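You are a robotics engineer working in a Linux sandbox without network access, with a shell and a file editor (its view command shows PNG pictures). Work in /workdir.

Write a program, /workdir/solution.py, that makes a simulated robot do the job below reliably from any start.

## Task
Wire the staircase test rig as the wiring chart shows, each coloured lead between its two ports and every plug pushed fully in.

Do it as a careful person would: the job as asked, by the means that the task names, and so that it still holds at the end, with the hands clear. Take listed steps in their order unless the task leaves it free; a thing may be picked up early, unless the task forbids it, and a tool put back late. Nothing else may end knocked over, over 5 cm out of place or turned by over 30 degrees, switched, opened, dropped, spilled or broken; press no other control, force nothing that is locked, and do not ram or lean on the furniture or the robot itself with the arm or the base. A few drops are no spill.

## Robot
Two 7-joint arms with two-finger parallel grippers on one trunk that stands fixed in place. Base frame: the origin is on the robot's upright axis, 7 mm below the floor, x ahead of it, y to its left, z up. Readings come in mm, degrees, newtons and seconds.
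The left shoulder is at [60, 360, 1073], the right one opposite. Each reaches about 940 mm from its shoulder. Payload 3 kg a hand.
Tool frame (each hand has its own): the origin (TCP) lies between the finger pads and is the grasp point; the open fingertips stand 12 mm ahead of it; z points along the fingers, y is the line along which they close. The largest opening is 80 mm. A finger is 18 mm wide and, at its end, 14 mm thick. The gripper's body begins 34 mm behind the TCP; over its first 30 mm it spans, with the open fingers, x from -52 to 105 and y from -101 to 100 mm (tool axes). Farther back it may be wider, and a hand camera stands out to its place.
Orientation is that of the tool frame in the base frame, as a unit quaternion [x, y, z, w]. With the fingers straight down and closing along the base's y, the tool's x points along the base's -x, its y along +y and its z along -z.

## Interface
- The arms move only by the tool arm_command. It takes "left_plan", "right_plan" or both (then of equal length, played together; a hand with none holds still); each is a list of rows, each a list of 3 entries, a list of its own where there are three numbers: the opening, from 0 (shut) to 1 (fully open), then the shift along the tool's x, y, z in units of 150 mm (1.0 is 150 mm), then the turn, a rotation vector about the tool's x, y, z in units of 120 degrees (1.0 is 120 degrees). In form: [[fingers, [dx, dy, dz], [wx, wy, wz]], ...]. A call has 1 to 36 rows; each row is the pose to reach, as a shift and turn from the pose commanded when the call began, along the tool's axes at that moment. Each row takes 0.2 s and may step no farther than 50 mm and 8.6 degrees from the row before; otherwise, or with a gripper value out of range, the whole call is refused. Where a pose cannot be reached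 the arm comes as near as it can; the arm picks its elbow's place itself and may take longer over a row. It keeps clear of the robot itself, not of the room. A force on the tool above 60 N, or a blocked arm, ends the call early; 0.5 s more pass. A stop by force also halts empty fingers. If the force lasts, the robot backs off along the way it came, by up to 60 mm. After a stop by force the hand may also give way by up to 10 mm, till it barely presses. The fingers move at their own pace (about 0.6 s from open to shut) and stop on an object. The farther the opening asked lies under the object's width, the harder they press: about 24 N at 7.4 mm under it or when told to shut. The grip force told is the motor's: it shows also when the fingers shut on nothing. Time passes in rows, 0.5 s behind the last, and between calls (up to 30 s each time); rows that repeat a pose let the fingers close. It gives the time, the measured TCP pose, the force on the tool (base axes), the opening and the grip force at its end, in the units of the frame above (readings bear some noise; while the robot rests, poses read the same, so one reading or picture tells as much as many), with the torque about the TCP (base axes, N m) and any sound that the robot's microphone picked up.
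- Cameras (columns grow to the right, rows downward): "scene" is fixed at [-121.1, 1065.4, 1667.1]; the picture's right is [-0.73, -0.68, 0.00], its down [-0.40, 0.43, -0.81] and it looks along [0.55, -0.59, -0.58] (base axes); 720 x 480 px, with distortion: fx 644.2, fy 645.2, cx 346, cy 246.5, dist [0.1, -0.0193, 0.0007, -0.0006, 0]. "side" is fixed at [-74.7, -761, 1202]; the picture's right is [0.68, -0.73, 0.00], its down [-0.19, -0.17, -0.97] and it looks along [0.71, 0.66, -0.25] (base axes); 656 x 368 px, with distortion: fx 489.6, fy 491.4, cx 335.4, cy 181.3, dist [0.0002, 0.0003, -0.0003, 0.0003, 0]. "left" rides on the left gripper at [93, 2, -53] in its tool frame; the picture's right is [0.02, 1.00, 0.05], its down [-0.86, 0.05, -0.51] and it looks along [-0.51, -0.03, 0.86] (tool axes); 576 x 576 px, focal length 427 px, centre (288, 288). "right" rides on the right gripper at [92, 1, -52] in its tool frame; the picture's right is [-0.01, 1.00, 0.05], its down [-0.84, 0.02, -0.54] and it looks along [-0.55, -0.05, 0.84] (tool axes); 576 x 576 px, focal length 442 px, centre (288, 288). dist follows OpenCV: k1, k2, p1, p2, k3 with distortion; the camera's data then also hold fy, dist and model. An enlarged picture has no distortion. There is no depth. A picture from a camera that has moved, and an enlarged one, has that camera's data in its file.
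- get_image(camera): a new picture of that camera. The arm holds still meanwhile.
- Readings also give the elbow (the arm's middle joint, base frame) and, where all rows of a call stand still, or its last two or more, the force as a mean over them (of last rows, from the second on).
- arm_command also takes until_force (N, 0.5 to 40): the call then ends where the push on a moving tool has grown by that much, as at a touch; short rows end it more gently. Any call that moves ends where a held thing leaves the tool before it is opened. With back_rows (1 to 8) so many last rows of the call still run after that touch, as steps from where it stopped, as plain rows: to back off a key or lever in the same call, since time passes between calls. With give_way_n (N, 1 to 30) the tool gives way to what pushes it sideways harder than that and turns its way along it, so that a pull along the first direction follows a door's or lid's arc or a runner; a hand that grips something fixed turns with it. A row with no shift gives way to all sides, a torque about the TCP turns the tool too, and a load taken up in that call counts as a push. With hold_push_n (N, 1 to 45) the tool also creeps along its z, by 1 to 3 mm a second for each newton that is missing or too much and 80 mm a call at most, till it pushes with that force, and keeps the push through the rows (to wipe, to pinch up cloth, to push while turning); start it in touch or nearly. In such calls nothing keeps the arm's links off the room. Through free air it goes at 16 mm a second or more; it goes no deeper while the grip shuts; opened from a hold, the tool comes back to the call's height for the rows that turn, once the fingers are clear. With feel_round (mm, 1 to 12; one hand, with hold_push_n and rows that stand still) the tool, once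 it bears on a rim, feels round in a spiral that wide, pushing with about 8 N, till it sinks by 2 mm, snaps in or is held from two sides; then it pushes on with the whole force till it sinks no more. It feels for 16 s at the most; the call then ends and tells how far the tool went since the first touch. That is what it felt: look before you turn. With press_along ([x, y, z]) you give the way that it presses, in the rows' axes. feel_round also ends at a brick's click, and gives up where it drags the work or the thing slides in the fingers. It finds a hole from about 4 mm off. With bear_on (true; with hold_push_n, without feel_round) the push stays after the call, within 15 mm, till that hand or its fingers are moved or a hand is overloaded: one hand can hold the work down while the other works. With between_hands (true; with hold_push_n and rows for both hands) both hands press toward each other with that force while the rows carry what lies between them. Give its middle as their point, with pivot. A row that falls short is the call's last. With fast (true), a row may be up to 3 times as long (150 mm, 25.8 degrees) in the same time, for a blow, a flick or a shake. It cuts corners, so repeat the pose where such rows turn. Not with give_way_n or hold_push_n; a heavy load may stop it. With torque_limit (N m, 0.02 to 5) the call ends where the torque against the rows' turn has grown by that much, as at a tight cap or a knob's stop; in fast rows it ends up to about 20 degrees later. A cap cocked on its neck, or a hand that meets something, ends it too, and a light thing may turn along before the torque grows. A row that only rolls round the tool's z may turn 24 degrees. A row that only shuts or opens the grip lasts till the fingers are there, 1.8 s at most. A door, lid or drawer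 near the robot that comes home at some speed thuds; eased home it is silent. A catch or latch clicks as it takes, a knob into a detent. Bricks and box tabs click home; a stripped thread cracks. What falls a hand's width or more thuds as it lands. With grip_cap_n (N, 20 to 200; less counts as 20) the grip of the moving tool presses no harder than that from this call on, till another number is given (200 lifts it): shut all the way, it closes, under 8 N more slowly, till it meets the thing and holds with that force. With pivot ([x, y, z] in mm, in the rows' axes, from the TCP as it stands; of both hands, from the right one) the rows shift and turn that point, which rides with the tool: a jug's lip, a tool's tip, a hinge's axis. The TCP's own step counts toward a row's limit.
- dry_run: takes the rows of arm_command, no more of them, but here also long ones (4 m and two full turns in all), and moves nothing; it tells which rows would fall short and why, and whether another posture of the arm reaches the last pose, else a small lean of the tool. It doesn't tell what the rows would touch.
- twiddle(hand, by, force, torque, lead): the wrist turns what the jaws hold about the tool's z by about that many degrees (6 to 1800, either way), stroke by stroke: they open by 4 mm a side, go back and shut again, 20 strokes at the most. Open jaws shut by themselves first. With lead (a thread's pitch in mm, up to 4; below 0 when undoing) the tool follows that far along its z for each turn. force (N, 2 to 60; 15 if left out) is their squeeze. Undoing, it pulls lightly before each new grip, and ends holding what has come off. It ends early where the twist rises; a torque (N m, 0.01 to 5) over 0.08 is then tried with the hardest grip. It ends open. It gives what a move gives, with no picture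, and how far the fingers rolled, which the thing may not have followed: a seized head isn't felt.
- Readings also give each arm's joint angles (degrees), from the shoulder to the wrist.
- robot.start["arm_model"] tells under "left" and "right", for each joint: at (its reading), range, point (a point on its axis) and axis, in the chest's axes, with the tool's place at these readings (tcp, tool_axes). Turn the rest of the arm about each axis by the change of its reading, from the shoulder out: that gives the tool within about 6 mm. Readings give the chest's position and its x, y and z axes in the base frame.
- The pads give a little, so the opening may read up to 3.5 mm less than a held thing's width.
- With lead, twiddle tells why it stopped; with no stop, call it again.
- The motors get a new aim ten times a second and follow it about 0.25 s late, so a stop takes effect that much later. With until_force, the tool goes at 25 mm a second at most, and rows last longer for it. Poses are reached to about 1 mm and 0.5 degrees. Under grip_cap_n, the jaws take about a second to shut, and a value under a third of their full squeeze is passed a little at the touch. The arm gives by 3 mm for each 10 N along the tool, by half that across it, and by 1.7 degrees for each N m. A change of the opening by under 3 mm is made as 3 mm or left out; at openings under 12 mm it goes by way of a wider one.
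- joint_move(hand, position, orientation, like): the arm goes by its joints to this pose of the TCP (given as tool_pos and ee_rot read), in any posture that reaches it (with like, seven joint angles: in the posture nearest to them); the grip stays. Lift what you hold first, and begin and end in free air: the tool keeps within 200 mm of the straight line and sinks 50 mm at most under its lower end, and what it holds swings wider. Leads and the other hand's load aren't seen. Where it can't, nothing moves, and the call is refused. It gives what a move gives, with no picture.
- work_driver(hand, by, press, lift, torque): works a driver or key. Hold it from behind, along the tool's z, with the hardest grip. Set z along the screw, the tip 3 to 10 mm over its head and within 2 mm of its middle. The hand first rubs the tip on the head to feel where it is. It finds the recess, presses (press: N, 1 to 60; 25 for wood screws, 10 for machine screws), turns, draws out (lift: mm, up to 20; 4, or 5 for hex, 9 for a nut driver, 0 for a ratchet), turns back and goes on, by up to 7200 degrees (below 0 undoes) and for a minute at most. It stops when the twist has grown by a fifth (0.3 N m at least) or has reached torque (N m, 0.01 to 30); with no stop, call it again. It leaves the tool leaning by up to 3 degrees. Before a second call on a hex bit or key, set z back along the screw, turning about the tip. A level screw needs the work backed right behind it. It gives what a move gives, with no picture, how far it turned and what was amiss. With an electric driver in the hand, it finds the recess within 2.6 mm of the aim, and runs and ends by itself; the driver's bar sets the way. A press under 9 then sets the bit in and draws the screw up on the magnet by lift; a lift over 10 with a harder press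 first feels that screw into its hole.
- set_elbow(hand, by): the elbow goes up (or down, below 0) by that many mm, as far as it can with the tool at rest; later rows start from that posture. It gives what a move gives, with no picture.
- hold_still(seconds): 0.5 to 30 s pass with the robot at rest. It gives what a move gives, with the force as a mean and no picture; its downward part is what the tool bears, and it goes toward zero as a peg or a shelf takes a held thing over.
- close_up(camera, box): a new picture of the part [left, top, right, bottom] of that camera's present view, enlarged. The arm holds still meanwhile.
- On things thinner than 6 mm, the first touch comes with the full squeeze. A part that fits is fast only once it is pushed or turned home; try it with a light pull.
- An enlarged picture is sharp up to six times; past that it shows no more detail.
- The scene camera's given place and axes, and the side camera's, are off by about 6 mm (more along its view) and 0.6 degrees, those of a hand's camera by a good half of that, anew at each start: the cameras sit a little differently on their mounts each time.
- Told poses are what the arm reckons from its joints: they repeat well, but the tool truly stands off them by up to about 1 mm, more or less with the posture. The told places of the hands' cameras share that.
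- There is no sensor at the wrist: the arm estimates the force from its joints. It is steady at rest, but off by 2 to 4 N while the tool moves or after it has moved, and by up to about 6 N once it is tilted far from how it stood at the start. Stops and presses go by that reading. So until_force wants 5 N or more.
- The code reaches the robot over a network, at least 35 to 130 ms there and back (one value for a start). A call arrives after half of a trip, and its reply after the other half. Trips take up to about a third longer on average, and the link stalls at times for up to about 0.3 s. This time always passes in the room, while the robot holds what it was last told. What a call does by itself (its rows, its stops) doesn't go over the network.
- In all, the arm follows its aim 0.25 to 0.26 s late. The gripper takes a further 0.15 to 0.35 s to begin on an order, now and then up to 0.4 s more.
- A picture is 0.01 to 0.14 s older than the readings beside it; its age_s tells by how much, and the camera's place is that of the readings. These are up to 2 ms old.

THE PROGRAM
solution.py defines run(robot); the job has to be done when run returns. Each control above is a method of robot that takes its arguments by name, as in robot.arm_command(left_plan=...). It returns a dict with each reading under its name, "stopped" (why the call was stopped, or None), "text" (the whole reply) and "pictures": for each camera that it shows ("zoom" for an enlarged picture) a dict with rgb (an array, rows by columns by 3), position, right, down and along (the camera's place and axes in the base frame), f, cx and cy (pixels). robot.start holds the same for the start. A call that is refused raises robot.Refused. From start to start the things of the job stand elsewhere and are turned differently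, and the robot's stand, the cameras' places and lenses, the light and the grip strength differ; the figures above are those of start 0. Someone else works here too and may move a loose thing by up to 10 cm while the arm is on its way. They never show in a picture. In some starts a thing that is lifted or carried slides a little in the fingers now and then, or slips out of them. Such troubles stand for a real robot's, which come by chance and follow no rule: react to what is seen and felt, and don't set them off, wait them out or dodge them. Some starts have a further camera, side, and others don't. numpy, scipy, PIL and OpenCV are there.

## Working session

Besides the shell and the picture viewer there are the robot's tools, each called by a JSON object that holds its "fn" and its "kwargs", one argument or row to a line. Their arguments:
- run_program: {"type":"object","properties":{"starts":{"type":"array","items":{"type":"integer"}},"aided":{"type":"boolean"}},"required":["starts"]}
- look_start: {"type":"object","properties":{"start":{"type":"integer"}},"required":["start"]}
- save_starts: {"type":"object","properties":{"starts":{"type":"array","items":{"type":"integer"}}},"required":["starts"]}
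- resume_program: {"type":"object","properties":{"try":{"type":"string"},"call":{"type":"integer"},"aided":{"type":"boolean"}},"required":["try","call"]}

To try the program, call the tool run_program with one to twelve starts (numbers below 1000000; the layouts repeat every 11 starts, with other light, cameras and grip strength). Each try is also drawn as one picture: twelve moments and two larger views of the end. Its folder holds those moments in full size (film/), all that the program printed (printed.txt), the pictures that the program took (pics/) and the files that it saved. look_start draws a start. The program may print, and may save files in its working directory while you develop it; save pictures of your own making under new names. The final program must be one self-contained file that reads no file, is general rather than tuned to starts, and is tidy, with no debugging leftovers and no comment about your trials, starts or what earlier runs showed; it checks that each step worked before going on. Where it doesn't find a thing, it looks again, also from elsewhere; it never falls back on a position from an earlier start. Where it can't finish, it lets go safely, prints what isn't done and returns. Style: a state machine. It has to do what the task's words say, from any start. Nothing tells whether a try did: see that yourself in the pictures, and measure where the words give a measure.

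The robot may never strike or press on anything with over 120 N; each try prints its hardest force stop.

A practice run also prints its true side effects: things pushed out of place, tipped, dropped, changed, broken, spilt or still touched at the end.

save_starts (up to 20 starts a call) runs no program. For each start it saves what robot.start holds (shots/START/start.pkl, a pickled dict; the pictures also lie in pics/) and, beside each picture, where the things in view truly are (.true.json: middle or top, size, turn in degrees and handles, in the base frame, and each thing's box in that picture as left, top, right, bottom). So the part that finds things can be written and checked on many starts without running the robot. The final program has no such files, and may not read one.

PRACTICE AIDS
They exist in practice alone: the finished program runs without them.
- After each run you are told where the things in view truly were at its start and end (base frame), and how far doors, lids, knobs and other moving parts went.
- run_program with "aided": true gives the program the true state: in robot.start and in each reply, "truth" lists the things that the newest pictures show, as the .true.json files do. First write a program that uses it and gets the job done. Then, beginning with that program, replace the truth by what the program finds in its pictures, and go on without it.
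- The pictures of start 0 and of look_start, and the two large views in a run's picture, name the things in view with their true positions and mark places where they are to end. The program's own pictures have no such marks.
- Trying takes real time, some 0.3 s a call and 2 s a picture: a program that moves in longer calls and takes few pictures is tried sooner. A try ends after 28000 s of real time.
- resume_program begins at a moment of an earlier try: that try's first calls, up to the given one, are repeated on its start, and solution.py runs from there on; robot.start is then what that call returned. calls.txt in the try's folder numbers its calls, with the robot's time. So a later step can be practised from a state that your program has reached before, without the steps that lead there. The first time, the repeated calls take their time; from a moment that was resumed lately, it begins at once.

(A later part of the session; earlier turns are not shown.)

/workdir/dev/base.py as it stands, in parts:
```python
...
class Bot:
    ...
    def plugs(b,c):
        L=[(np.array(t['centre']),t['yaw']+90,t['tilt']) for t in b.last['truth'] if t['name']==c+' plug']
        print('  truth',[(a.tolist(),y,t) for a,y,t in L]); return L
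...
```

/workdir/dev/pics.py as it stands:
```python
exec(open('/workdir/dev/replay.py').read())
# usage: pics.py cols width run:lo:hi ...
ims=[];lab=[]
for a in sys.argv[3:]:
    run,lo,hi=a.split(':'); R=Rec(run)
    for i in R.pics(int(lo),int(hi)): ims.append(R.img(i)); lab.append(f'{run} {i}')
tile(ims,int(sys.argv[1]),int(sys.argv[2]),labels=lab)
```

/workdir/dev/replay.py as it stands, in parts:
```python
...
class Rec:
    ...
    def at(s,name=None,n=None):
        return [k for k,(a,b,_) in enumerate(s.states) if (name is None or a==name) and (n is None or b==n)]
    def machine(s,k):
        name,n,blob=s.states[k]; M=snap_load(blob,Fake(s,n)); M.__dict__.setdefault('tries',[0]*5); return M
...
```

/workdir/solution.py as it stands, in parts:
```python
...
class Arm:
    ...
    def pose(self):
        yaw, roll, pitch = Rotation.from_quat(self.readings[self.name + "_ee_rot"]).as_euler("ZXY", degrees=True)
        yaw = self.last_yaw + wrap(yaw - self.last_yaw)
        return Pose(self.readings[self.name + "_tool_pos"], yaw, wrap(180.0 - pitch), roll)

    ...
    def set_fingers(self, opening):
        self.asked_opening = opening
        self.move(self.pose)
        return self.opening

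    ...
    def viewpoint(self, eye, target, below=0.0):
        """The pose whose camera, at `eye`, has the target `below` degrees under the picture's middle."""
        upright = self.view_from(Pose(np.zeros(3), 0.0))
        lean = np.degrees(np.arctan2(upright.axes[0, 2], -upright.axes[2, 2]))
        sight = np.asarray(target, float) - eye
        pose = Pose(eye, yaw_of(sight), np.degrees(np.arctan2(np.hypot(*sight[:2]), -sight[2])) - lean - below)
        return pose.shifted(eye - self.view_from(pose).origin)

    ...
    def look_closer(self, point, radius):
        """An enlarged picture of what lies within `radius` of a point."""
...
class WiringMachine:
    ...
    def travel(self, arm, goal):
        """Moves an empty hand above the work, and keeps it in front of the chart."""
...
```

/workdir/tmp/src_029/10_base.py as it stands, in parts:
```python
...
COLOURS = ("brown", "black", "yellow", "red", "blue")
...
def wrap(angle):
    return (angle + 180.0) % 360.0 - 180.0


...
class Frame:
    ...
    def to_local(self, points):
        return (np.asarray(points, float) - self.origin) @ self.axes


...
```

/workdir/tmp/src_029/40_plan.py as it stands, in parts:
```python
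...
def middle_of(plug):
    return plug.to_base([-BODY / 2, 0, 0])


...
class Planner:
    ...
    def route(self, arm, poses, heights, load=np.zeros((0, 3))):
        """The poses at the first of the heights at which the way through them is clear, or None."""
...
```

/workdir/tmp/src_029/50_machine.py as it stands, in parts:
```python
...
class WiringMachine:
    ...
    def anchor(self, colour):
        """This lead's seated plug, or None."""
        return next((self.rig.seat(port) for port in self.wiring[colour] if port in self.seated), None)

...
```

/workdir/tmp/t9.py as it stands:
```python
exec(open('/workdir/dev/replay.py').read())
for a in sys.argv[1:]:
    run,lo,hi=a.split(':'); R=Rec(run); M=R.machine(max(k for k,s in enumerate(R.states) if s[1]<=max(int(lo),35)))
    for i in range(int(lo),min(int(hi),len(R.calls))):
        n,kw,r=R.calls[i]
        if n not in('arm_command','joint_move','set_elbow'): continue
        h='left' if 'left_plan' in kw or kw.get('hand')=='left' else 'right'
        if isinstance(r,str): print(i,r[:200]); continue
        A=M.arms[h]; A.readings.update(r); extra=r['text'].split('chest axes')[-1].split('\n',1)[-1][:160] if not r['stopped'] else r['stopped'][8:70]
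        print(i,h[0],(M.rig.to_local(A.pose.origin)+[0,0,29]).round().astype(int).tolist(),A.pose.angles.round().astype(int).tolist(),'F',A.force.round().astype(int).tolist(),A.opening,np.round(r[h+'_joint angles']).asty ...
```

View /workdir/runs/029_start79/film.png

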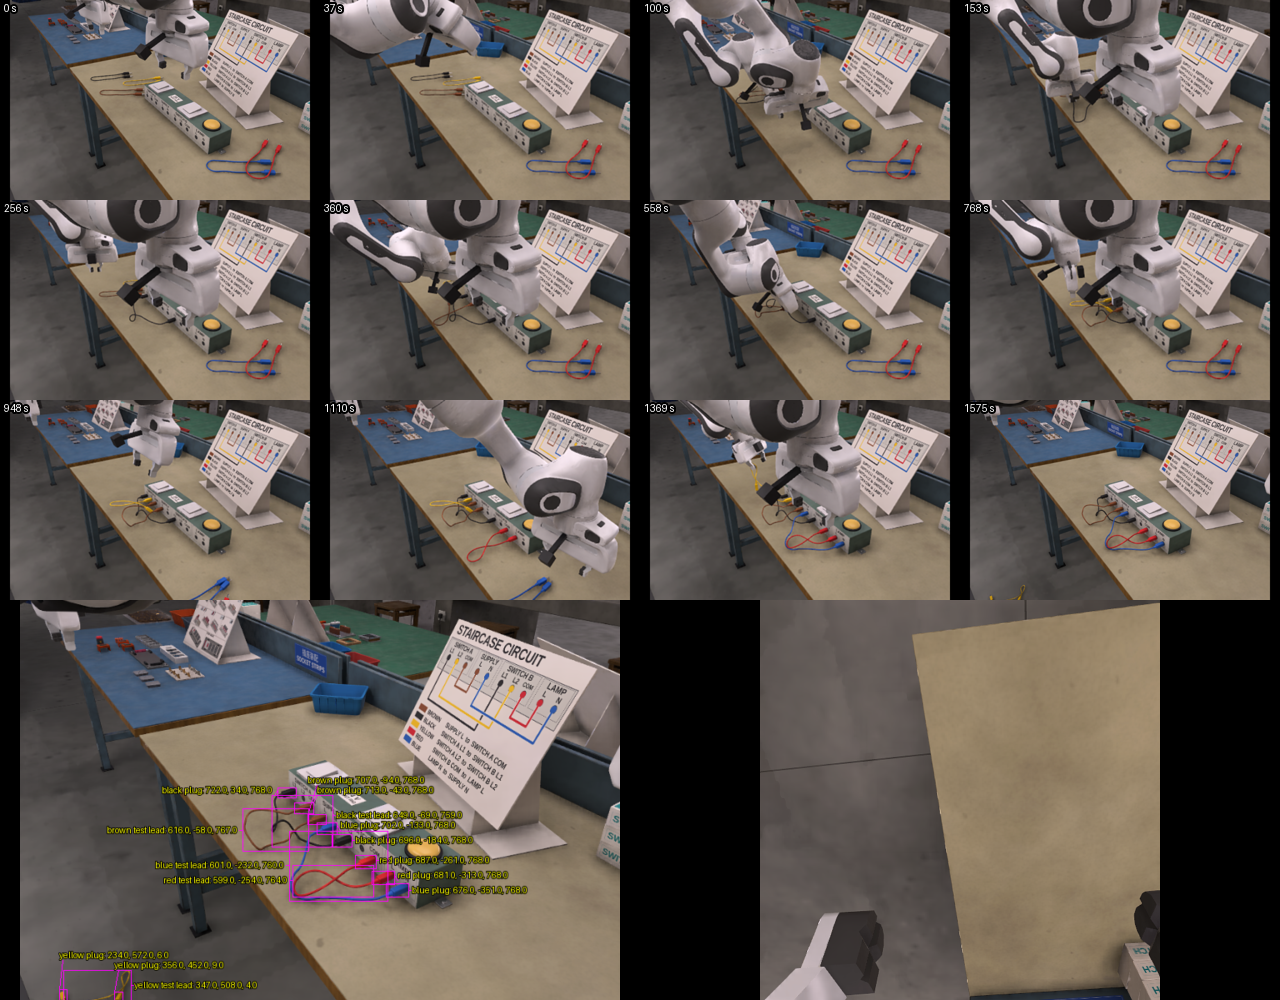

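```bash
cd /workdir && python3 tmp/t9.py 029_start79:185:212 | cut -c1-110; echo; python3 tmp/t9.py 029_start79:345:366 | cut -c1-150; echo; python3 tmp/t9.py 029_start79:627:675 | cut -c1-170
```

```text
185 r [-158, 88, 130] [21, 0, 0] F [1, -2, 0] 17.3 [54, 26, -23, 118, 16, 39, 0] 
187 r [-158, 88, 17] [21, 0, 0] F [0, -2, 0] 17.3 [50, 40, -17, 115, 23, 29, -5] 
188 r [-159, 88, 13] [21, 0, 0] F [1, -2, 0] 17.3 [49, 40, -17, 115, 23, 28, -6] in row 6 (right hand): the fo
189 r [-159, 89, 13] [21, 0, 0] F [1, -2, 0] 17.3 [49, 40, -17, 115, 23, 28, -6] 
190 r [-159, 89, 13] [21, 0, 0] F [1, -2, 0] 2.2 [49, 40, -17, 115, 23, 28, -6] 
191 r [-120, -47, 27] [21, 0, 0] F [0, 0, 0] 2.2 [37, 34, -17, 124, 23, 25, -20] 
192 r [-119, -47, 13] [21, 0, 0] F [1, 0, 1] 2.2 [36, 36, -16, 123, 24, 24, -20] 
193 r [-119, -47, 13] [21, 0, 0] F [2, 0, 1] 2.2 [36, 36, -16, 123, 24, 24, -20] 
194 r [-120, -48, 13] [21, 0, 0] F [0, -1, 2] 22.3 [36, 36, -16, 123, 24, 24, -20] 
195 r [-120, -48, 56] [21, 0, 0] F [1, -2, 0] 22.3 [39, 30, -20, 125, 22, 28, -19] 
196 r [-120, -47, 56] [21, 0, 0] F [1, -1, 1] 2.2 [39, 30, -20, 125, 22, 28, -19] 
197 r [-119, -47, 16] [21, 0, 0] F [0, -1, 8] 2.2 [36, 36, -16, 123, 25, 24, -21] 
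198 r [-119, -47, 17] [21, 0, 0] F [0, -1, 1] 22.0 [36, 36, -16, 123, 25, 24, -21] 
199 r [-119, -47, 54] [21, 0, 0] F [0, -1, 2] 22.0 [38, 31, -19, 125, 22, 27, -19] 
200 r [-119, -47, 54] [21, 0, 0] F [0, -1, 2] 1.4 [38, 31, -19, 125, 22, 27, -19] 
201 r [-118, -47, 16] [21, 0, 0] F [0, 0, 9] 1.4 [36, 36, -16, 123, 24, 24, -20] 
202 r [-118, -47, 17] [21, 0, 0] F [1, -1, 1] 21.6 [36, 36, -16, 123, 24, 24, -20] 
203 r [-119, -48, 54] [21, 0, 0] F [1, -2, -1] 21.6 [38, 31, -19, 125, 21, 28, -18] 
204 r [-119, -48, 54] [21, 0, 0] F [2, -1, 0] 1.4 [38, 31, -19, 125, 21, 28, -18] 
205 r [-118, -47, 16] [21, 0, 0] F [-1, 0, 7] 1.4 [35, 36, -16, 123, 23, 24, -20] 
206 r [-118, -47, 17] [21, 0, 0] F [0, -2, 0] 21.6 [36, 36, -16, 123, 23, 24, -20] 
207 r [-119, -48, 54] [21, 0, 0] F [-1, -3, -1] 21.6 [37, 30, -18, 125, 20, 27, -18] 
208 r [-119, -47, 54] [21, 0, 0] F [0, -2, -1] 1.4 [37, 30, -18, 125, 20, 27, -18] 
209 r [-119, -48, 54] [21, 0, 0] F [-1, -3, 0] 79.9 [37, 30, -18, 125, 20, 27, -18] 
210 r [-119, -48, 130] [21, 0, 0] F [0, -1, 0] 79.9 [40, 20, -22, 127, 14, 35, -13] 
211 r [-147, -85, 294] [-7, -15, 0] F [0, -3, 1] 79.9 [41, 5, -28, 117, 8, 74, 16] 

345 r [-89, 314, 130] [45, 18, 0] F [0, -2, 1] 25.6 [33, 51, 10, 78, -10, 34, 0] 
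347 r [-90, 313, 20] [45, 18, 0] F [-1, -2, 0] 25.6 [34, 64, 8, 72, -11, 28, 1] 
348 r [-90, 313, 15] [45, 18, 0] F [-2, -4, 5] 25.6 [34, 64, 8, 72, -11, 27, 1] 
349 r [-90, 313, 15] [45, 18, 0] F [-2, -4, 5] 25.6 [34, 64, 8, 72, -11, 27, 1] 
350 r [-89, 313, 15] [45, 18, 0] F [-1, -4, 5] 11.5 [34, 64, 8, 72, -11, 27, 1] 
351 r [-83, 71, 57] [-7, 18, 0] F [3, 3, -2] 11.5 [42, 38, -15, 116, -7, 12, 45] in row 35 (right hand): the force on the tool changed by as mu
352 r [-82, 72, 20] [-7, 19, 0] F [2, 3, 1] 11.5 [41, 43, -15, 114, -7, 9, 45] in row 11 (right hand): the force on the tool changed by as mu
353 r [-83, 71, 20] [-7, 19, 0] F [1, 4, 2] 11.5 [41, 43, -15, 114, -7, 9, 45] 
354 r [-83, 74, 22] [-7, 19, 1] F [1, 2, 2] 20.5 [41, 43, -15, 114, -7, 9, 45] 
355 r [-83, 72, 53] [-7, 18, 0] F [3, 4, -1] 20.2 [42, 38, -15, 116, -7, 12, 44] 
356 r [-83, 70, 58] [-7, 18, 0] F [-1, -1, 8] 5.8 [42, 38, -16, 116, -7, 12, 45] 
357 r [-82, 76, 57] [-7, 19, 0] F [-2, -1, 2] 5.8 [43, 39, -16, 116, -7, 12, 45] in row 9 (right hand): the force on the tool passed its limit 
358 r [-82, 76, 57] [-7, 19, 1] F [0, 0, 0] 14.8 [43, 39, -16, 116, -7, 11, 45] stops so far: 1, the hardest at 68 N
359 r [-82, 76, 56] [-7, 19, 1] F [0, -1, 0] 0.0 [43, 39, -16, 116, -7, 11, 45] stops so far: 1, the hardest at 68 N
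360 r [-82, 89, 59] [-6, 20, 2] F [10, 21, -4] 77.8 [42, 39, -15, 115, -7, 10, 45] stops so far: 1, the hardest at 68 N
361 r [-84, 98, 89] [-6, 20, 4] F [6, 11, -7] 78.5 [42, 35, -14, 116, -6, 12, 44] in row 5 (right hand): the force on the tool changed by as muc
362 r [-72, 119, 89] [-6, 20, 2] F [0, -2, -1] 79.6 [43, 38, -14, 110, -6, 16, 45] stops so far: 1, the hardest at 68 N
363 r [-72, 119, 239] [-6, 20, 3] F [-1, -1, 1] 79.6 [45, 22, -16, 110, -8, 32, 43] stops so far: 1, the hardest at 68 N
364 r [-222, -340, 312] [0, 0, 0] F [0, -2, 1] 79.6 [21, -29, -35, 146, -18, 60, -1] stops so far: 1, the hardest at 68 N
365 r [-146, -85, 293] [-7, -15, 0] F [1, -2, 1] 79.6 [34, 5, -22, 117, 7, 73, 17] stops so far: 1, the hardest at 68 N

627 l [-97, 211, 130] [-62, 25, 0] F [0, -1, 1] 79.9 [-4, 33, 31, 119, 1, 12, -43] stops so far: 1, the hardest at 68 N
629 l [-102, 173, 130] [-60, 25, 0] F [1, -1, -1] 18.0 [2, 33, 28, 117, 0, 12, -37] stops so far: 1, the hardest at 68 N
631 l [-101, 172, 21] [-60, 25, 0] F [1, 0, 2] 18.0 [7, 48, 22, 112, -3, 3, -37] stops so far: 1, the hardest at 68 N
632 l [-101, 173, 16] [-60, 25, 0] F [0, -1, 3] 18.0 [7, 49, 22, 112, -3, 3, -38] in row 7 (left hand): the force on the tool changed by as much
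633 l [-101, 173, 16] [-60, 25, 0] F [1, 0, 2] 18.0 [7, 48, 22, 112, -3, 3, -38] stops so far: 1, the hardest at 68 N
634 l [-101, 173, 16] [-60, 25, 0] F [0, 0, 0] 2.5 [7, 48, 22, 112, -3, 3, -38] stops so far: 1, the hardest at 68 N
635 l [-81, 373, 30] [-60, 25, 0] F [1, -5, 0] 2.5 [-23, 47, 32, 117, -7, 8, -55] in row 24 (left hand): the force on the tool changed by as muc
636 l [-81, 374, 15] [-60, 25, 0] F [2, -7, 1] 2.5 [-22, 49, 31, 116, -8, 7, -55] stops so far: 1, the hardest at 68 N
637 l [-81, 374, 15] [-60, 25, 0] F [2, -7, 2] 2.5 [-22, 49, 31, 116, -8, 7, -55] stops so far: 1, the hardest at 68 N
638 l [-81, 372, 15] [-59, 25, 0] F [3, -2, 1] 14.8 [-22, 49, 31, 116, -8, 7, -55] stops so far: 1, the hardest at 68 N
639 l [-81, 375, 57] [-60, 25, 0] F [2, -3, 0] 14.8 [-25, 44, 35, 118, -7, 10, -55] stops so far: 1, the hardest at 68 N
640 l [-82, 374, 57] [-60, 25, 0] F [2, -5, 1] 2.5 [-25, 44, 35, 118, -7, 10, -54] stops so far: 1, the hardest at 68 N
641 l [-81, 374, 16] [-60, 25, 0] F [2, -5, 2] 2.5 [-22, 49, 31, 116, -8, 7, -54] stops so far: 1, the hardest at 68 N
642 l [-80, 372, 17] [-60, 25, 0] F [2, 0, 1] 15.5 [-22, 49, 31, 116, -8, 7, -54] stops so far: 1, the hardest at 68 N
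643 l [-81, 375, 56] [-60, 25, 0] F [1, -3, -1] 15.5 [-24, 43, 34, 118, -7, 10, -54] stops so far: 1, the hardest at 68 N
644 l [-81, 374, 56] [-59, 25, 0] F [1, -6, 0] 2.5 [-24, 44, 34, 118, -7, 10, -54] stops so far: 1, the hardest at 68 N
645 l [-81, 374, 16] [-60, 25, 0] F [0, -4, 1] 2.5 [-23, 49, 32, 116, -8, 7, -55] stops so far: 1, the hardest at 68 N
646 l [-81, 374, 17] [-59, 25, 0] F [0, -1, 0] 15.5 [-23, 49, 32, 116, -8, 7, -55] stops so far: 1, the hardest at 68 N
647 l [-81, 375, 56] [-59, 25, 0] F [1, -2, 0] 15.5 [-25, 44, 35, 118, -7, 10, -54] stops so far: 1, the hardest at 68 N
648 l [-82, 374, 57] [-60, 26, 0] F [2, -4, 1] 2.5 [-26, 44, 35, 118, -7, 10, -54] stops so far: 1, the hardest at 68 N
649 l [-81, 373, 16] [-60, 25, 0] F [2, -5, 1] 2.5 [-23, 49, 32, 116, -8, 8, -54] stops so far: 1, the hardest at 68 N
650 l [-81, 372, 16] [-60, 25, 0] F [1, 0, 1] 15.5 [-22, 49, 32, 116, -8, 8, -54] stops so far: 1, the hardest at 68 N
651 l [-82, 375, 56] [-59, 25, 0] F [1, -2, 1] 15.5 [-25, 44, 35, 118, -7, 11, -54] stops so far: 1, the hardest at 68 N
652 l [-81, 373, 57] [-59, 25, 0] F [1, -3, 2] 2.5 [-25, 44, 35, 118, -7, 11, -54] stops so far: 1, the hardest at 68 N
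653 l [-82, 375, 57] [-60, 25, 0] F [1, 1, 1] 79.9 [-25, 44, 35, 118, -8, 11, -54] stops so far: 1, the hardest at 68 N
654 l [-80, 370, 126] [-59, 25, 1] F [2, -5, -3] 79.9 [-30, 35, 40, 121, -5, 15, -52] in row 9 (left hand): the force on the tool changed by as much
655 l [-81, 362, 145] [-58, 26, 1] F [3, -7, -4] 79.9 [-30, 32, 42, 122, -4, 16, -51] in row 4 (left hand): the force on the tool changed by as much
656 l [-65, 340, 147] [-58, 26, 1] F [0, -1, 0] 79.9 [-25, 34, 40, 118, -5, 17, -48] stops so far: 1, the hardest at 68 N
657 l [-65, 334, 186] [-57, 26, 1] F [2, -6, -4] 79.9 [-27, 30, 42, 119, -3, 20, -47] in row 6 (left hand): the force on the tool changed by as much
658 l [-52, 310, 188] [-58, 26, 1] F [2, -1, 0] 79.9 [-22, 31, 40, 115, -4, 21, -44] stops so far: 1, the hardest at 68 N
659 l [-52, 307, 216] [-57, 26, 2] F [2, -5, -4] 79.9 [-23, 28, 42, 115, -3, 23, -44] in row 5 (left hand): the force on the tool changed by as much
660 l [-52, 303, 224] [-57, 26, 2] F [2, -5, -7] 79.9 [-23, 27, 42, 115, -3, 23, -43] in row 3 (left hand): the force on the tool changed by as much
661 l [-51, 299, 228] [-57, 26, 3] F [3, -6, -8] 79.9 [-22, 26, 41, 115, -3, 23, -42] in row 2 (left hand): the force on the tool changed by as much
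662 l [-35, 276, 231] [-57, 26, 2] F [1, 0, 0] 79.9 [-18, 29, 39, 110, -5, 25, -39] stops so far: 1, the hardest at 68 N
663 l [-35, 276, 239] [-57, 26, 2] F [1, -2, -2] 79.9 [-18, 28, 40, 110, -5, 26, -39] stops so far: 1, the hardest at 68 N
664 l [-101, 318, 227] [-43, 23, 5] F [12, -28, -34] 79.9 [-17, 16, 35, 127, -8, 17, -22] in row 4 (left hand): the force on the tool passed its limit a
665 l [-99, 317, 224] [-43, 23, 4] F [11, -22, -29] 79.9 [-18, 16, 35, 127, -7, 18, -23] stops so far: 2, the hardest at 100 N
666 l [-99, 312, 224] [-42, 23, 6] F [7, -14, -19] 79.9 [-15, 16, 33, 127, -10, 16, -19] in row 2 (left hand): the force on the tool changed by as much
667 l [-83, 290, 231] [-43, 23, 5] F [0, 0, -2] 79.9 [-13, 18, 32, 122, -11, 20, -17] stops so far: 2, the hardest at 100 N
668 l [-83, 289, 237] [-43, 23, 5] F [2, -4, -9] 79.9 [-13, 18, 33, 122, -11, 20, -17] stops so far: 2, the hardest at 100 N
669 l [-123, 324, 235] [-35, 21, 6] F [0, 1, -1] 79.9 [-15, 11, 32, 130, -12, 19, -10] in row 3 (left hand): the force on the tool passed its limit a
670 l [-122, 323, 233] [-35, 20, 5] F [1, 0, -1] 79.9 [-15, 11, 33, 130, -11, 20, -11] heard: thud
stops so far: 3, the hardest at 100 N
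671 l [-122, 323, 240] [-35, 20, 5] F [1, -1, -1] 79.9 [-16, 10, 33, 130, -9, 21, -12] stops so far: 3, the hardest at 100 N
672 l [-338, 593, 310] [0, 0, 0] F [3, 0, -2] 79.9 [-30, -24, 14, 146, 7, 57, -21] stops so far: 3, the hardest at 100 N
673 l [-146, 86, 282] [-7, -17, 0] F [2, 0, 0] 79.9 [8, 39, 40, 76, -14, 86, 40] stops so far: 3, the hardest at 100 N
```

```bash
cd /workdir && python3 dev/pics.py 4 480 029_start79:174:186 029_start79:211:218 029_start79:338:346 029_start79:365:377 && cp tmp/m.png tmp/m1.png
```

```text
(no output)
```

View /workdir/tmp/m1.png

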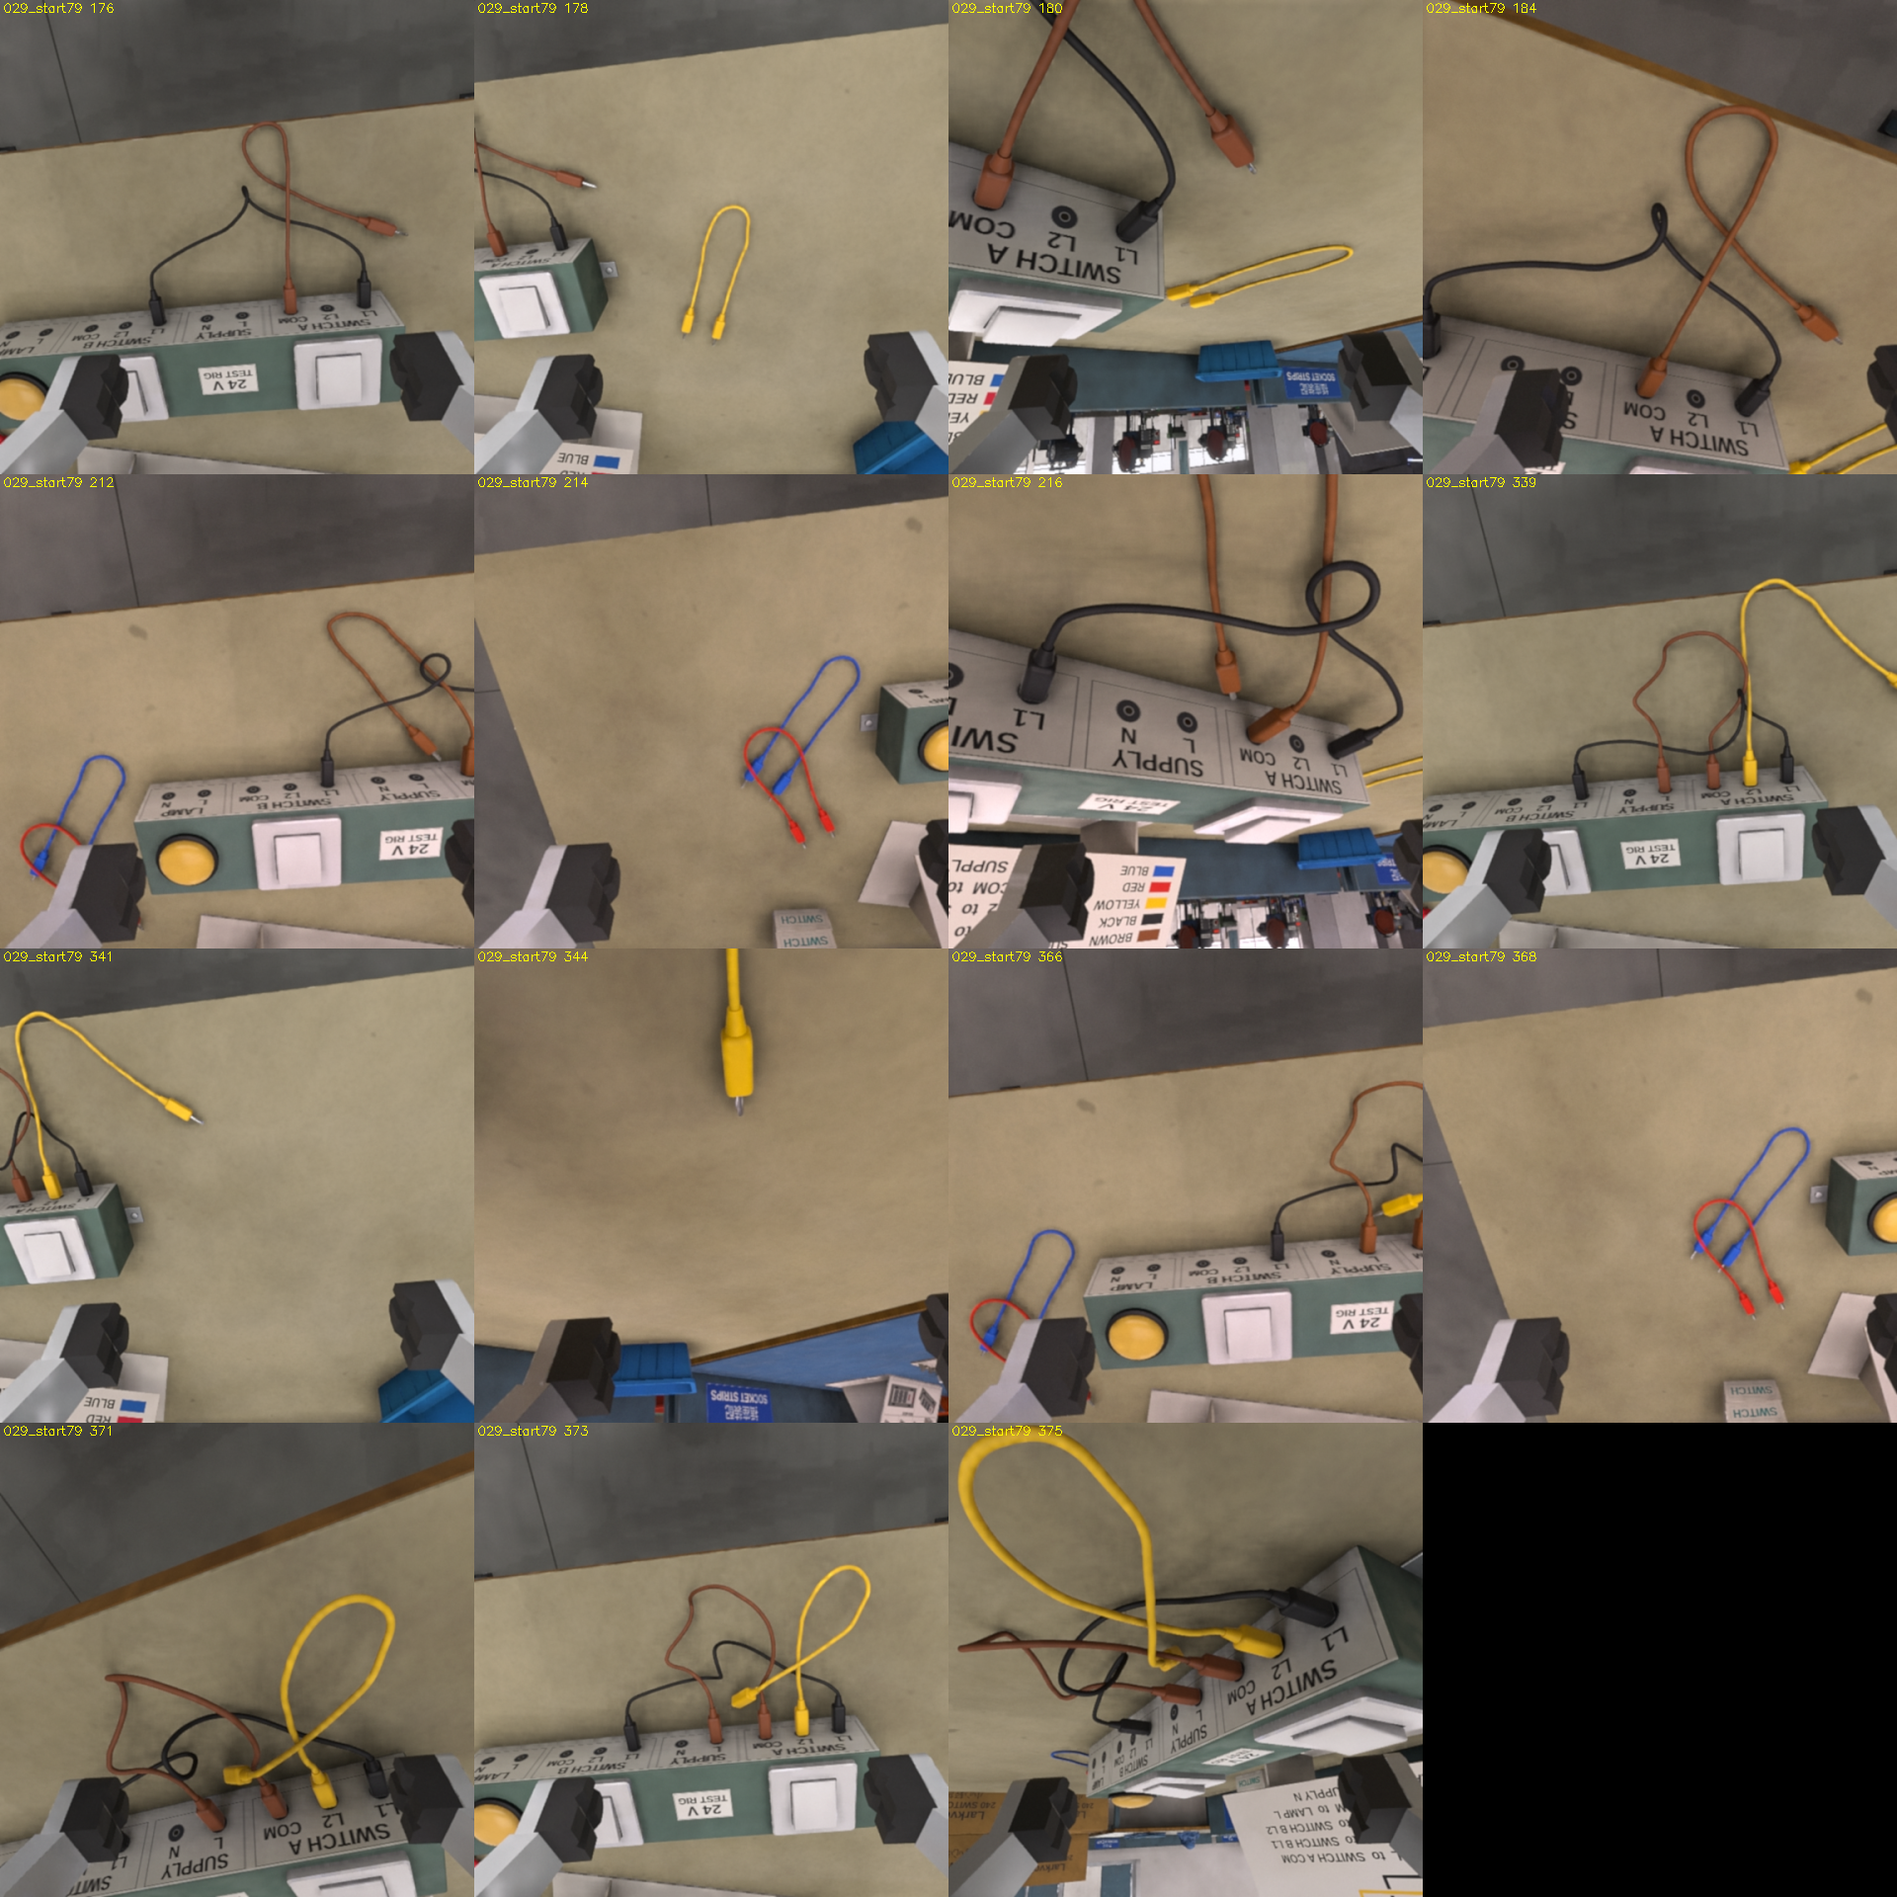

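```bash
cd /workdir && cat dev/resume.py; cat dev/replay.py; cat dev/ed.py; ls runs/029_start79/film; sed -n 190,200p runs/029_start79/calls.txt | cut -c1-200
```

```text
# usage: resume.py run n [options] : builds a dev solution.py that goes on from the state that began after call n
import sys,pickle,base64,glob
run,n=sys.argv[1],int(sys.argv[2]); last=None
with open(f'/workdir/runs/{run}/record.pkl','rb') as f:
    while True:
        try: it=pickle.load(f)
        except Exception: break
        if it[0]=='state' and it[2]==n and (last is None): last=it
src=''.join(open(f).read() for f in sorted(glob.glob('/workdir/src/*.py')))
opt=(sys.argv[3]+'; ' if len(sys.argv)>3 else '')+f"RESUME=({last[1]!r},{n},{base64.b64encode(last[3])!r})"
open('/workdir/solution.py','w').write(src+open('/workdir/dev/tail.py').read().replace('#OPTIONS',opt)); print(last[1],n)
exec(open('/workdir/dev/data.py').read())
exec(open('/workdir/dev/tail.py').read())
np.set_printoptions(precision=2,suppress=True,linewidth=200)
class Done(Exception): pass
class Rec:
    def __init__(s,run):
        s.run=run; s.calls=[]; s.states=[]
        with open(f'/workdir/runs/{run}/record.pkl','rb') as f:
            while True:
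                try: it=pickle.load(f)
                except Exception: break
                (s.calls if it[0]=='call' else s.states).append(it[1:])
    def reply(s,i):
        r=s.calls[i][2]
        if isinstance(r,str): return r
        r=dict(r); r['pictures']={k:dict(v,rgb=cv2.imdecode(v['rgb'],1)) for k,v in r['pictures'].items()}; return r
    def at(s,name=None,n=None):
        return [k for k,(a,b,_) in enumerate(s.states) if (name is None or a==name) and (n is None or b==n)]
    def machine(s,k):
        name,n,blob=s.states[k]; M=snap_load(blob,Fake(s,n)); M.__dict__.setdefault('tries',[0]*5); return M
    def pics(s,lo=0,hi=10**9):
        return [i for i,c in enumerate(s.calls) if lo<=i<hi and c[0] in('get_image','close_up') and not isinstance(c[2],str)]
    def img(s,i):
        c=s.calls[i]; return s.reply(i)['pictures']['zoom' if c[0]=='close_up' else c[1]['camera']]['rgb'][...,::-1].copy()
class Fake:
    class Refused(Exception): pass
    def __init__(s,rec,n): s.rec,s.n=rec,n
    def __getattr__(s,name):
        if name.startswith('__') or name=='put': raise AttributeError
        def call(**kw):
            k=s.n
            if name in('get_image','close_up'):
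                while k<len(s.rec.calls) and s.rec.calls[k][0] not in('get_image','close_up'): k+=1
            elif k<len(s.rec.calls) and s.rec.calls[k][0]!=name and name=='arm_command': return s.rec.reply(k-1)
            if k>=len(s.rec.calls) or s.rec.calls[k][0]!=name: raise Done(name)
            s.n=k+1; r=s.rec.reply(k)
            if isinstance(r,str): raise s.Refused(r)
            return r
        return call
def tile(ims,cols,w=None,out='/workdir/tmp/m.png',labels=None):
    L=[]
    for k,im in enumerate(ims):
        if w: im=cv2.resize(im,(w,int(w*im.shape[0]/im.shape[1])),interpolation=cv2.INTER_AREA)
        im=np.ascontiguousarray(im)
        if labels: cv2.putText(im,str(labels[k]),(3,12),0,0.42,(0,255,255),1)
        L.append(im)
    h=max(i.shape[0] for i in L); W=max(i.shape[1] for i in L)
    L=[np.pad(i,((0,h-i.shape[0]),(0,W-i.shape[1]),(0,0))) for i in L]
    while len(L)%cols: L.append(L[0]*0)
    cv2.imwrite(out,np.vstack([np.hstack(L[i:i+cols]) for i in range(0,len(L),cols)]))
def draw_fit(pic,plug,solids,hidden=None,im=None,col=(0,255,0)):
    im=pic.rgb[...,::-1].copy() if im is None else im
    if hidden is not None: cv2.drawContours(im,cv2.findContours(hidden.astype(np.uint8),1,2)[0],-1,(255,0,255),1)
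    for p in plug_outline(pic,plug,solids)[0]: cv2.circle(im,tuple(p.round().astype(int).tolist()),1,col,-1)
    return im
FITS=[]; _fit=fit_plug
def fit_plug(picture,likeness,hidden,plug,scale,*a,**k):
    r=_fit(picture,likeness,hidden,plug,scale,*a,**k); FITS.append((picture,likeness,hidden,plug,plug_solids(scale,0),r)); del FITS[:-12]; return r
B='/workdir/src/10_base.py'; G='/workdir/src/20_rig.py'; C='/workdir/src/25_chart.py'; S='/workdir/src/30_see.py'; P='/workdir/src/40_plan.py'; M='/workdir/src/50_machine.py'; T='/workdir/dev/tail.py'
def sub(f,a,b):
    s=open(f).read(); assert s.count(a)==1,(f,s.count(a),a); open(f,'w').write(s.replace(a,b))
def between(f,a,b,new):
    s=open(f).read(); i=s.index(a); j=s.index(b,i) if b else len(s); open(f,'w').write(s[:i]+new+s[j:])
00_0s.png
01_37s.png
02_100s.png
03_153s.png
04_256s.png
05_360s.png
06_558s.png
07_768s.png
08_948s.png
09_1110s.png
10_1369s.png
11_1575s.png
190 384.2 s arm_command
191 385.4 s arm_command
192 392.2 s arm_command
193 393.6 s arm_command
194 394.4 s arm_command
195 395.6 s arm_command
196 398.0 s arm_command
197 399.2 s arm_command
198 401.9 s arm_command
199 404.0 s arm_command
200 406.3 s arm_command
```

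```bash
cd /workdir && cat > dev/exp.py <<'EOF'
# usage: exp.py run n script.py : solution.py that loads the machine of the last state begun at or before call n and runs experiment(M)
import sys,pickle,base64,glob
run,n=sys.argv[1],int(sys.argv[2]); last=None
with open(f'/workdir/runs/{run}/record.pkl','rb') as f:
    while True:
        try: it=pickle.load(f)
        except Exception: break
        if it[0]=='state' and it[2]<=n: last=it
src=''.join(open(f).read() for f in sorted(glob.glob('/workdir/src/*.py')))
opt=open(sys.argv[3]).read()+f"\nTraced.experiment = experiment\nRESUME=('experiment',{n},{base64.b64encode(last[3])!r})"
open('/workdir/solution.py','w').write(src+open('/workdir/dev/tail.py').read().replace('#OPTIONS',opt)); print(last[1],last[2])
EOF
cat > tmp/e1.py <<'EOF'
def shots(M, tag, eyes):
    arm, o = M.arm, M.other_arm
    ims = [arm.look_closer(arm.pose.origin, 45).rgb]
    for eye in eyes:
        o.asked_opening = 80
        t = arm.pose.origin
        M.travel(o, o.viewpoint(t + M.rig.axes @ np.array(eye, float), t, 10))
        ims.append(o.look_closer(t, 45).rgb[::-1, ::-1])
    ims = [cv2.resize(i, (480, 480)) for i in ims]
    cv2.imwrite(f'{tag}.png', np.hstack(ims)[..., ::-1])
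def experiment(M):
    arm = M.arm; arm.asked_opening = 15; arm.last_yaw = -60
    shots(M, 'a', [(-100, -300, 70), (-260, -160, 70)])
    arm.set_fingers(40); print(arm.force)
    shots(M, 'b', [(-260, -160, 70), (-100, -300, 70)][::-1])
    arm.set_fingers(80); print(arm.force)
    shots(M, 'c', [(-260, -160, 70), (-100, -300, 70)][::-1])
EOF
python3 dev/exp.py 029_start79 640 tmp/e1.py
```

```text
recover 636
```

{"fn": "resume_program", "kwargs": {
  "try": "029_start79",
  "call": 640
}}

```text
start 79: the program ran to its end; ended at 1352 s after 17 calls; force stops 1, the hardest at 68 N; side effects: sr yellow is still touched; picture: runs/030_start79/film.png
truly, at the start (base frame, mm): brown test lead middle [666.0, 187.0, 742.0]; brown plug middle [764.0, 132.0, 746.0], turned -130.0 degrees; brown plug middle [735.0, 99.0, 746.0], turned -130.0 degrees; black test lead middle [707.0, 366.0, 742.0]; black plug middle [815.0, 337.0, 746.0], turned -116.0 degrees; black plug middle [795.0, 298.0, 746.0], turned -116.0 degrees; yellow test lead middle [803.0, 214.0, 742.0]; yellow plug middle [911.0, 185.0, 746.0], turned -117.0 degrees; yellow plug middle [891.0, 145.0, 746.0], turned -117.0 degrees; red test lead middle [777.0, -513.0, 748.0]; red plug middle [875.0, -464.0, 746.0], turned -75.0 degrees; red plug middle [887.0, -507.0, 746.0], turned -75.0 degrees; blue test lead middle [701.0, -462.0, 742.0]; blue plug middle [797.0, -519.0, 746.0], turned -132.0 degrees; blue plug middle [768.0, -552.0, 746.0], turned -132.0 degrees; right test rig rocker middle [751.0, -230.0, 819.0], turned to -6.0 degrees (shut -6.0, open 6.0)
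truly, at the end (base frame, mm): brown test lead middle [616.0, -58.0, 767.0]; brown plug middle [713.0, -43.0, 768.0], turned -98.0 degrees; brown plug middle [707.0, -94.0, 768.0], turned 78.0 degrees; black test lead middle [649.0, -69.0, 759.0]; black plug middle [696.0, -184.0, 768.0], turned -97.0 degrees; black plug middle [722.0, 34.0, 768.0], turned -97.0 degrees; yellow test lead middle [647.0, 125.0, 777.0]; yellow plug middle [627.0, 113.0, 756.0], turned 167.0 degrees; yellow plug middle [718.0, -4.0, 768.0], turned -98.0 degrees; red test lead middle [599.0, -254.0, 764.0]; red plug middle [681.0, -313.0, 768.0], turned -97.0 degrees; red plug middle [687.0, -261.0, 768.0], turned -97.0 degrees; blue test lead middle [601.0, -232.0, 760.0]; blue plug middle [676.0, -351.0, 768.0], turned -97.0 degrees; blue plug middle [702.0, -133.0, 768.0], turned -97.0 degrees; left test rig rocker middle [778.0, -12.0, 819.0], turned to -6.0 degrees (shut -6.0, open 6.0)
truly, parts that move: right test rig rocker turns from -6 (shut) to 6 (open) degrees: -6 at the start, -6 to -6 on the way, -6 at the end; left test rig rocker turns from -6 (shut) to 6 (open) degrees: -6 at the start, -6 to -6 on the way, -6 at the end
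```

```bash
cd /workdir && head -c 600 runs/030_start79/printed.txt; ls runs/030_start79; python3 -c "
import cv2,numpy as np
cv2.imwrite('tmp/m.png',np.vstack([cv2.imread(f'runs/030_start79/{t}.png') for t in 'abc']))"
```

```text
[640 1334s] experiment 
[ 1.4 -0.7  0.8]
[0.7 0.  0.5]
real 39
                                                                                                                                                                                                                                                                                                                                                                                                                                                                                                                                                         a.png
b.png
c.png
calls.txt
film
film.png
pics
printed.txt
record.pkl
solution.py
```

View /workdir/tmp/m.png

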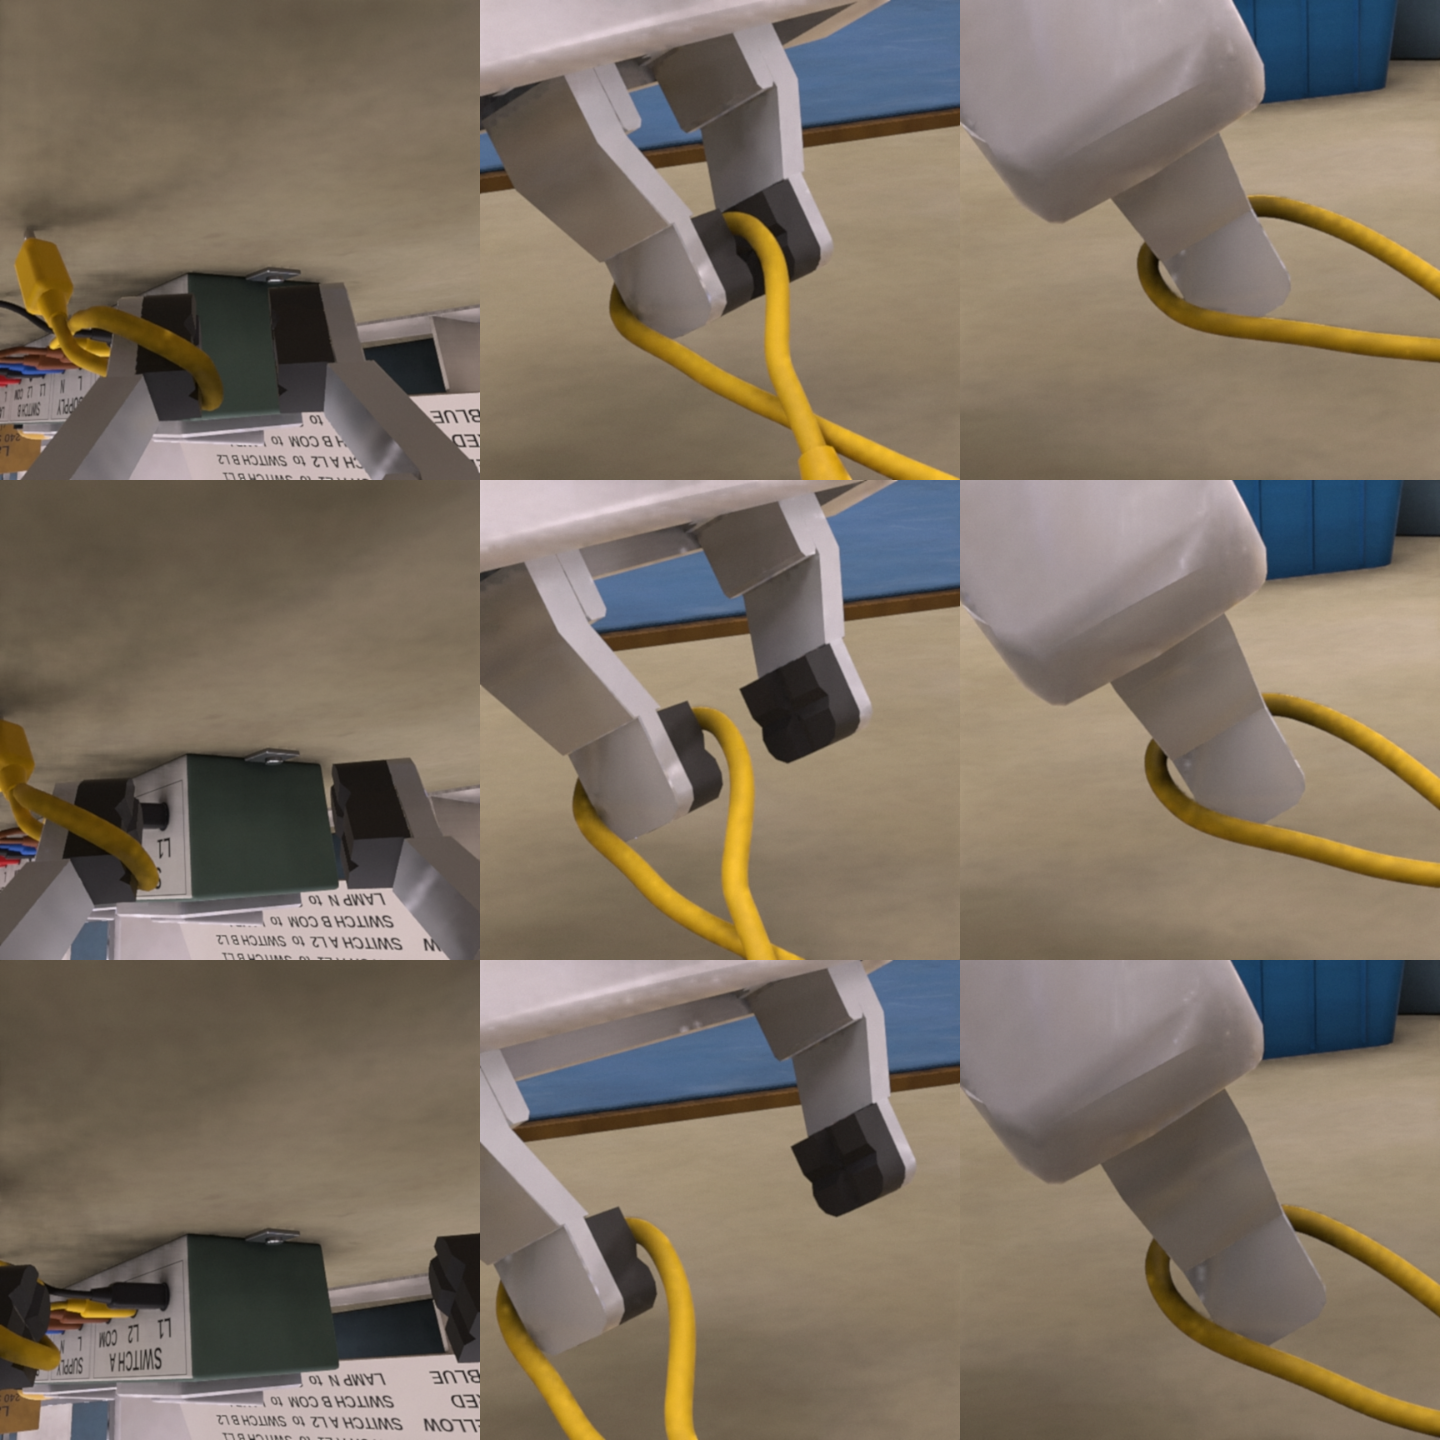

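```bash
cd /workdir && cat > tmp/t20.py <<'EOF'
exec(open('/workdir/dev/replay.py').read())
# kinds of the jobs on second plugs, with where the plug lay
import collections
cnt=collections.Counter()
for run in sys.argv[1:]:
    R=Rec(run); out=[]
    for k in R.at('touch_down'):
        M=R.machine(k); j=M.job; a=M.anchor(j.colour)
        kind='take' if not j.route else 'nudge' if not j.width else 'shiftP' if j.plug else ('haul' if a and abs(j.route[-1].yaw-j.pose.yaw)<1e-6 else 'shiftC' if a else 'tow')
        cnt[(bool(a),kind)]+=1
        if a and kind!='take':
            p=M.map.plugs[j.colour][0]; x,y,_=M.rig.to_local(middle_of(p))
            out.append(f"{R.states[k][1]}:{COLOURS[j.colour][:3]} {kind}({x:.0f},{y:.0f},{wrap(p.bearing-M.rig.yaw):.0f})")
    print(run[4:],' '.join(out))
print(sorted(cnt.items()))
EOF
python3 tmp/t20.py $(ls runs | grep -E '^(024|029)')
```

```text
start55 
start56 79:bla shiftP(-10,455,52) 111:bla haul(-82,94,-118) 143:bla haul(-112,186,-130) 270:bla shiftP(-130,284,-112) 296:bla haul(-134,38,-54) 437:bla shiftP(-174,73,124)
start57 77:bla shiftC(-12,434,46) 260:yel shiftP(-11,378,40)
start58 
start59 112:bla shiftP(-48,419,57) 166:yel shiftP(41,358,35)
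start60 273:yel shiftP(30,375,33)
start61 224:yel shiftP(53,338,45)
start62 140:yel shiftP(-5,374,40)
start63 79:yel shiftP(45,389,42)
start64 98:yel shiftP(-27,415,48) 284:bla shiftP(62,454,46)
start65 
start68 77:bla shiftP(7,456,48) 265:yel shiftP(17,392,40)
start70 79:bla shiftP(-2,453,46) 164:yel shiftP(40,366,34)
start71 285:yel shiftP(43,386,37)
start72 229:yel shiftP(59,340,45)
start73 153:yel shiftP(-2,380,40)
start74 78:yel shiftP(38,385,42)
start75 102:yel shiftP(-50,377,50) 291:bla shiftP(1,415,40)
start76 
start77 
start78 79:bla shiftP(-15,458,53) 184:yel shiftP(-0,396,55)
start79 77:bla shiftC(-33,418,42) 185:bro haul(-78,217,66) 217:bro haul(-28,79,40) 324:yel shiftP(-10,367,36) 629:yel haul(-35,99,-60)
start80 
start83 224:yel shiftP(15,327,43)
[((False, 'nudge'), 10), ((False, 'shiftP'), 1), ((False, 'take'), 120), ((False, 'tow'), 87), ((True, 'haul'), 6), ((True, 'shiftC'), 2), ((True, 'shiftP'), 26), ((True, 'take'), 121)]
```

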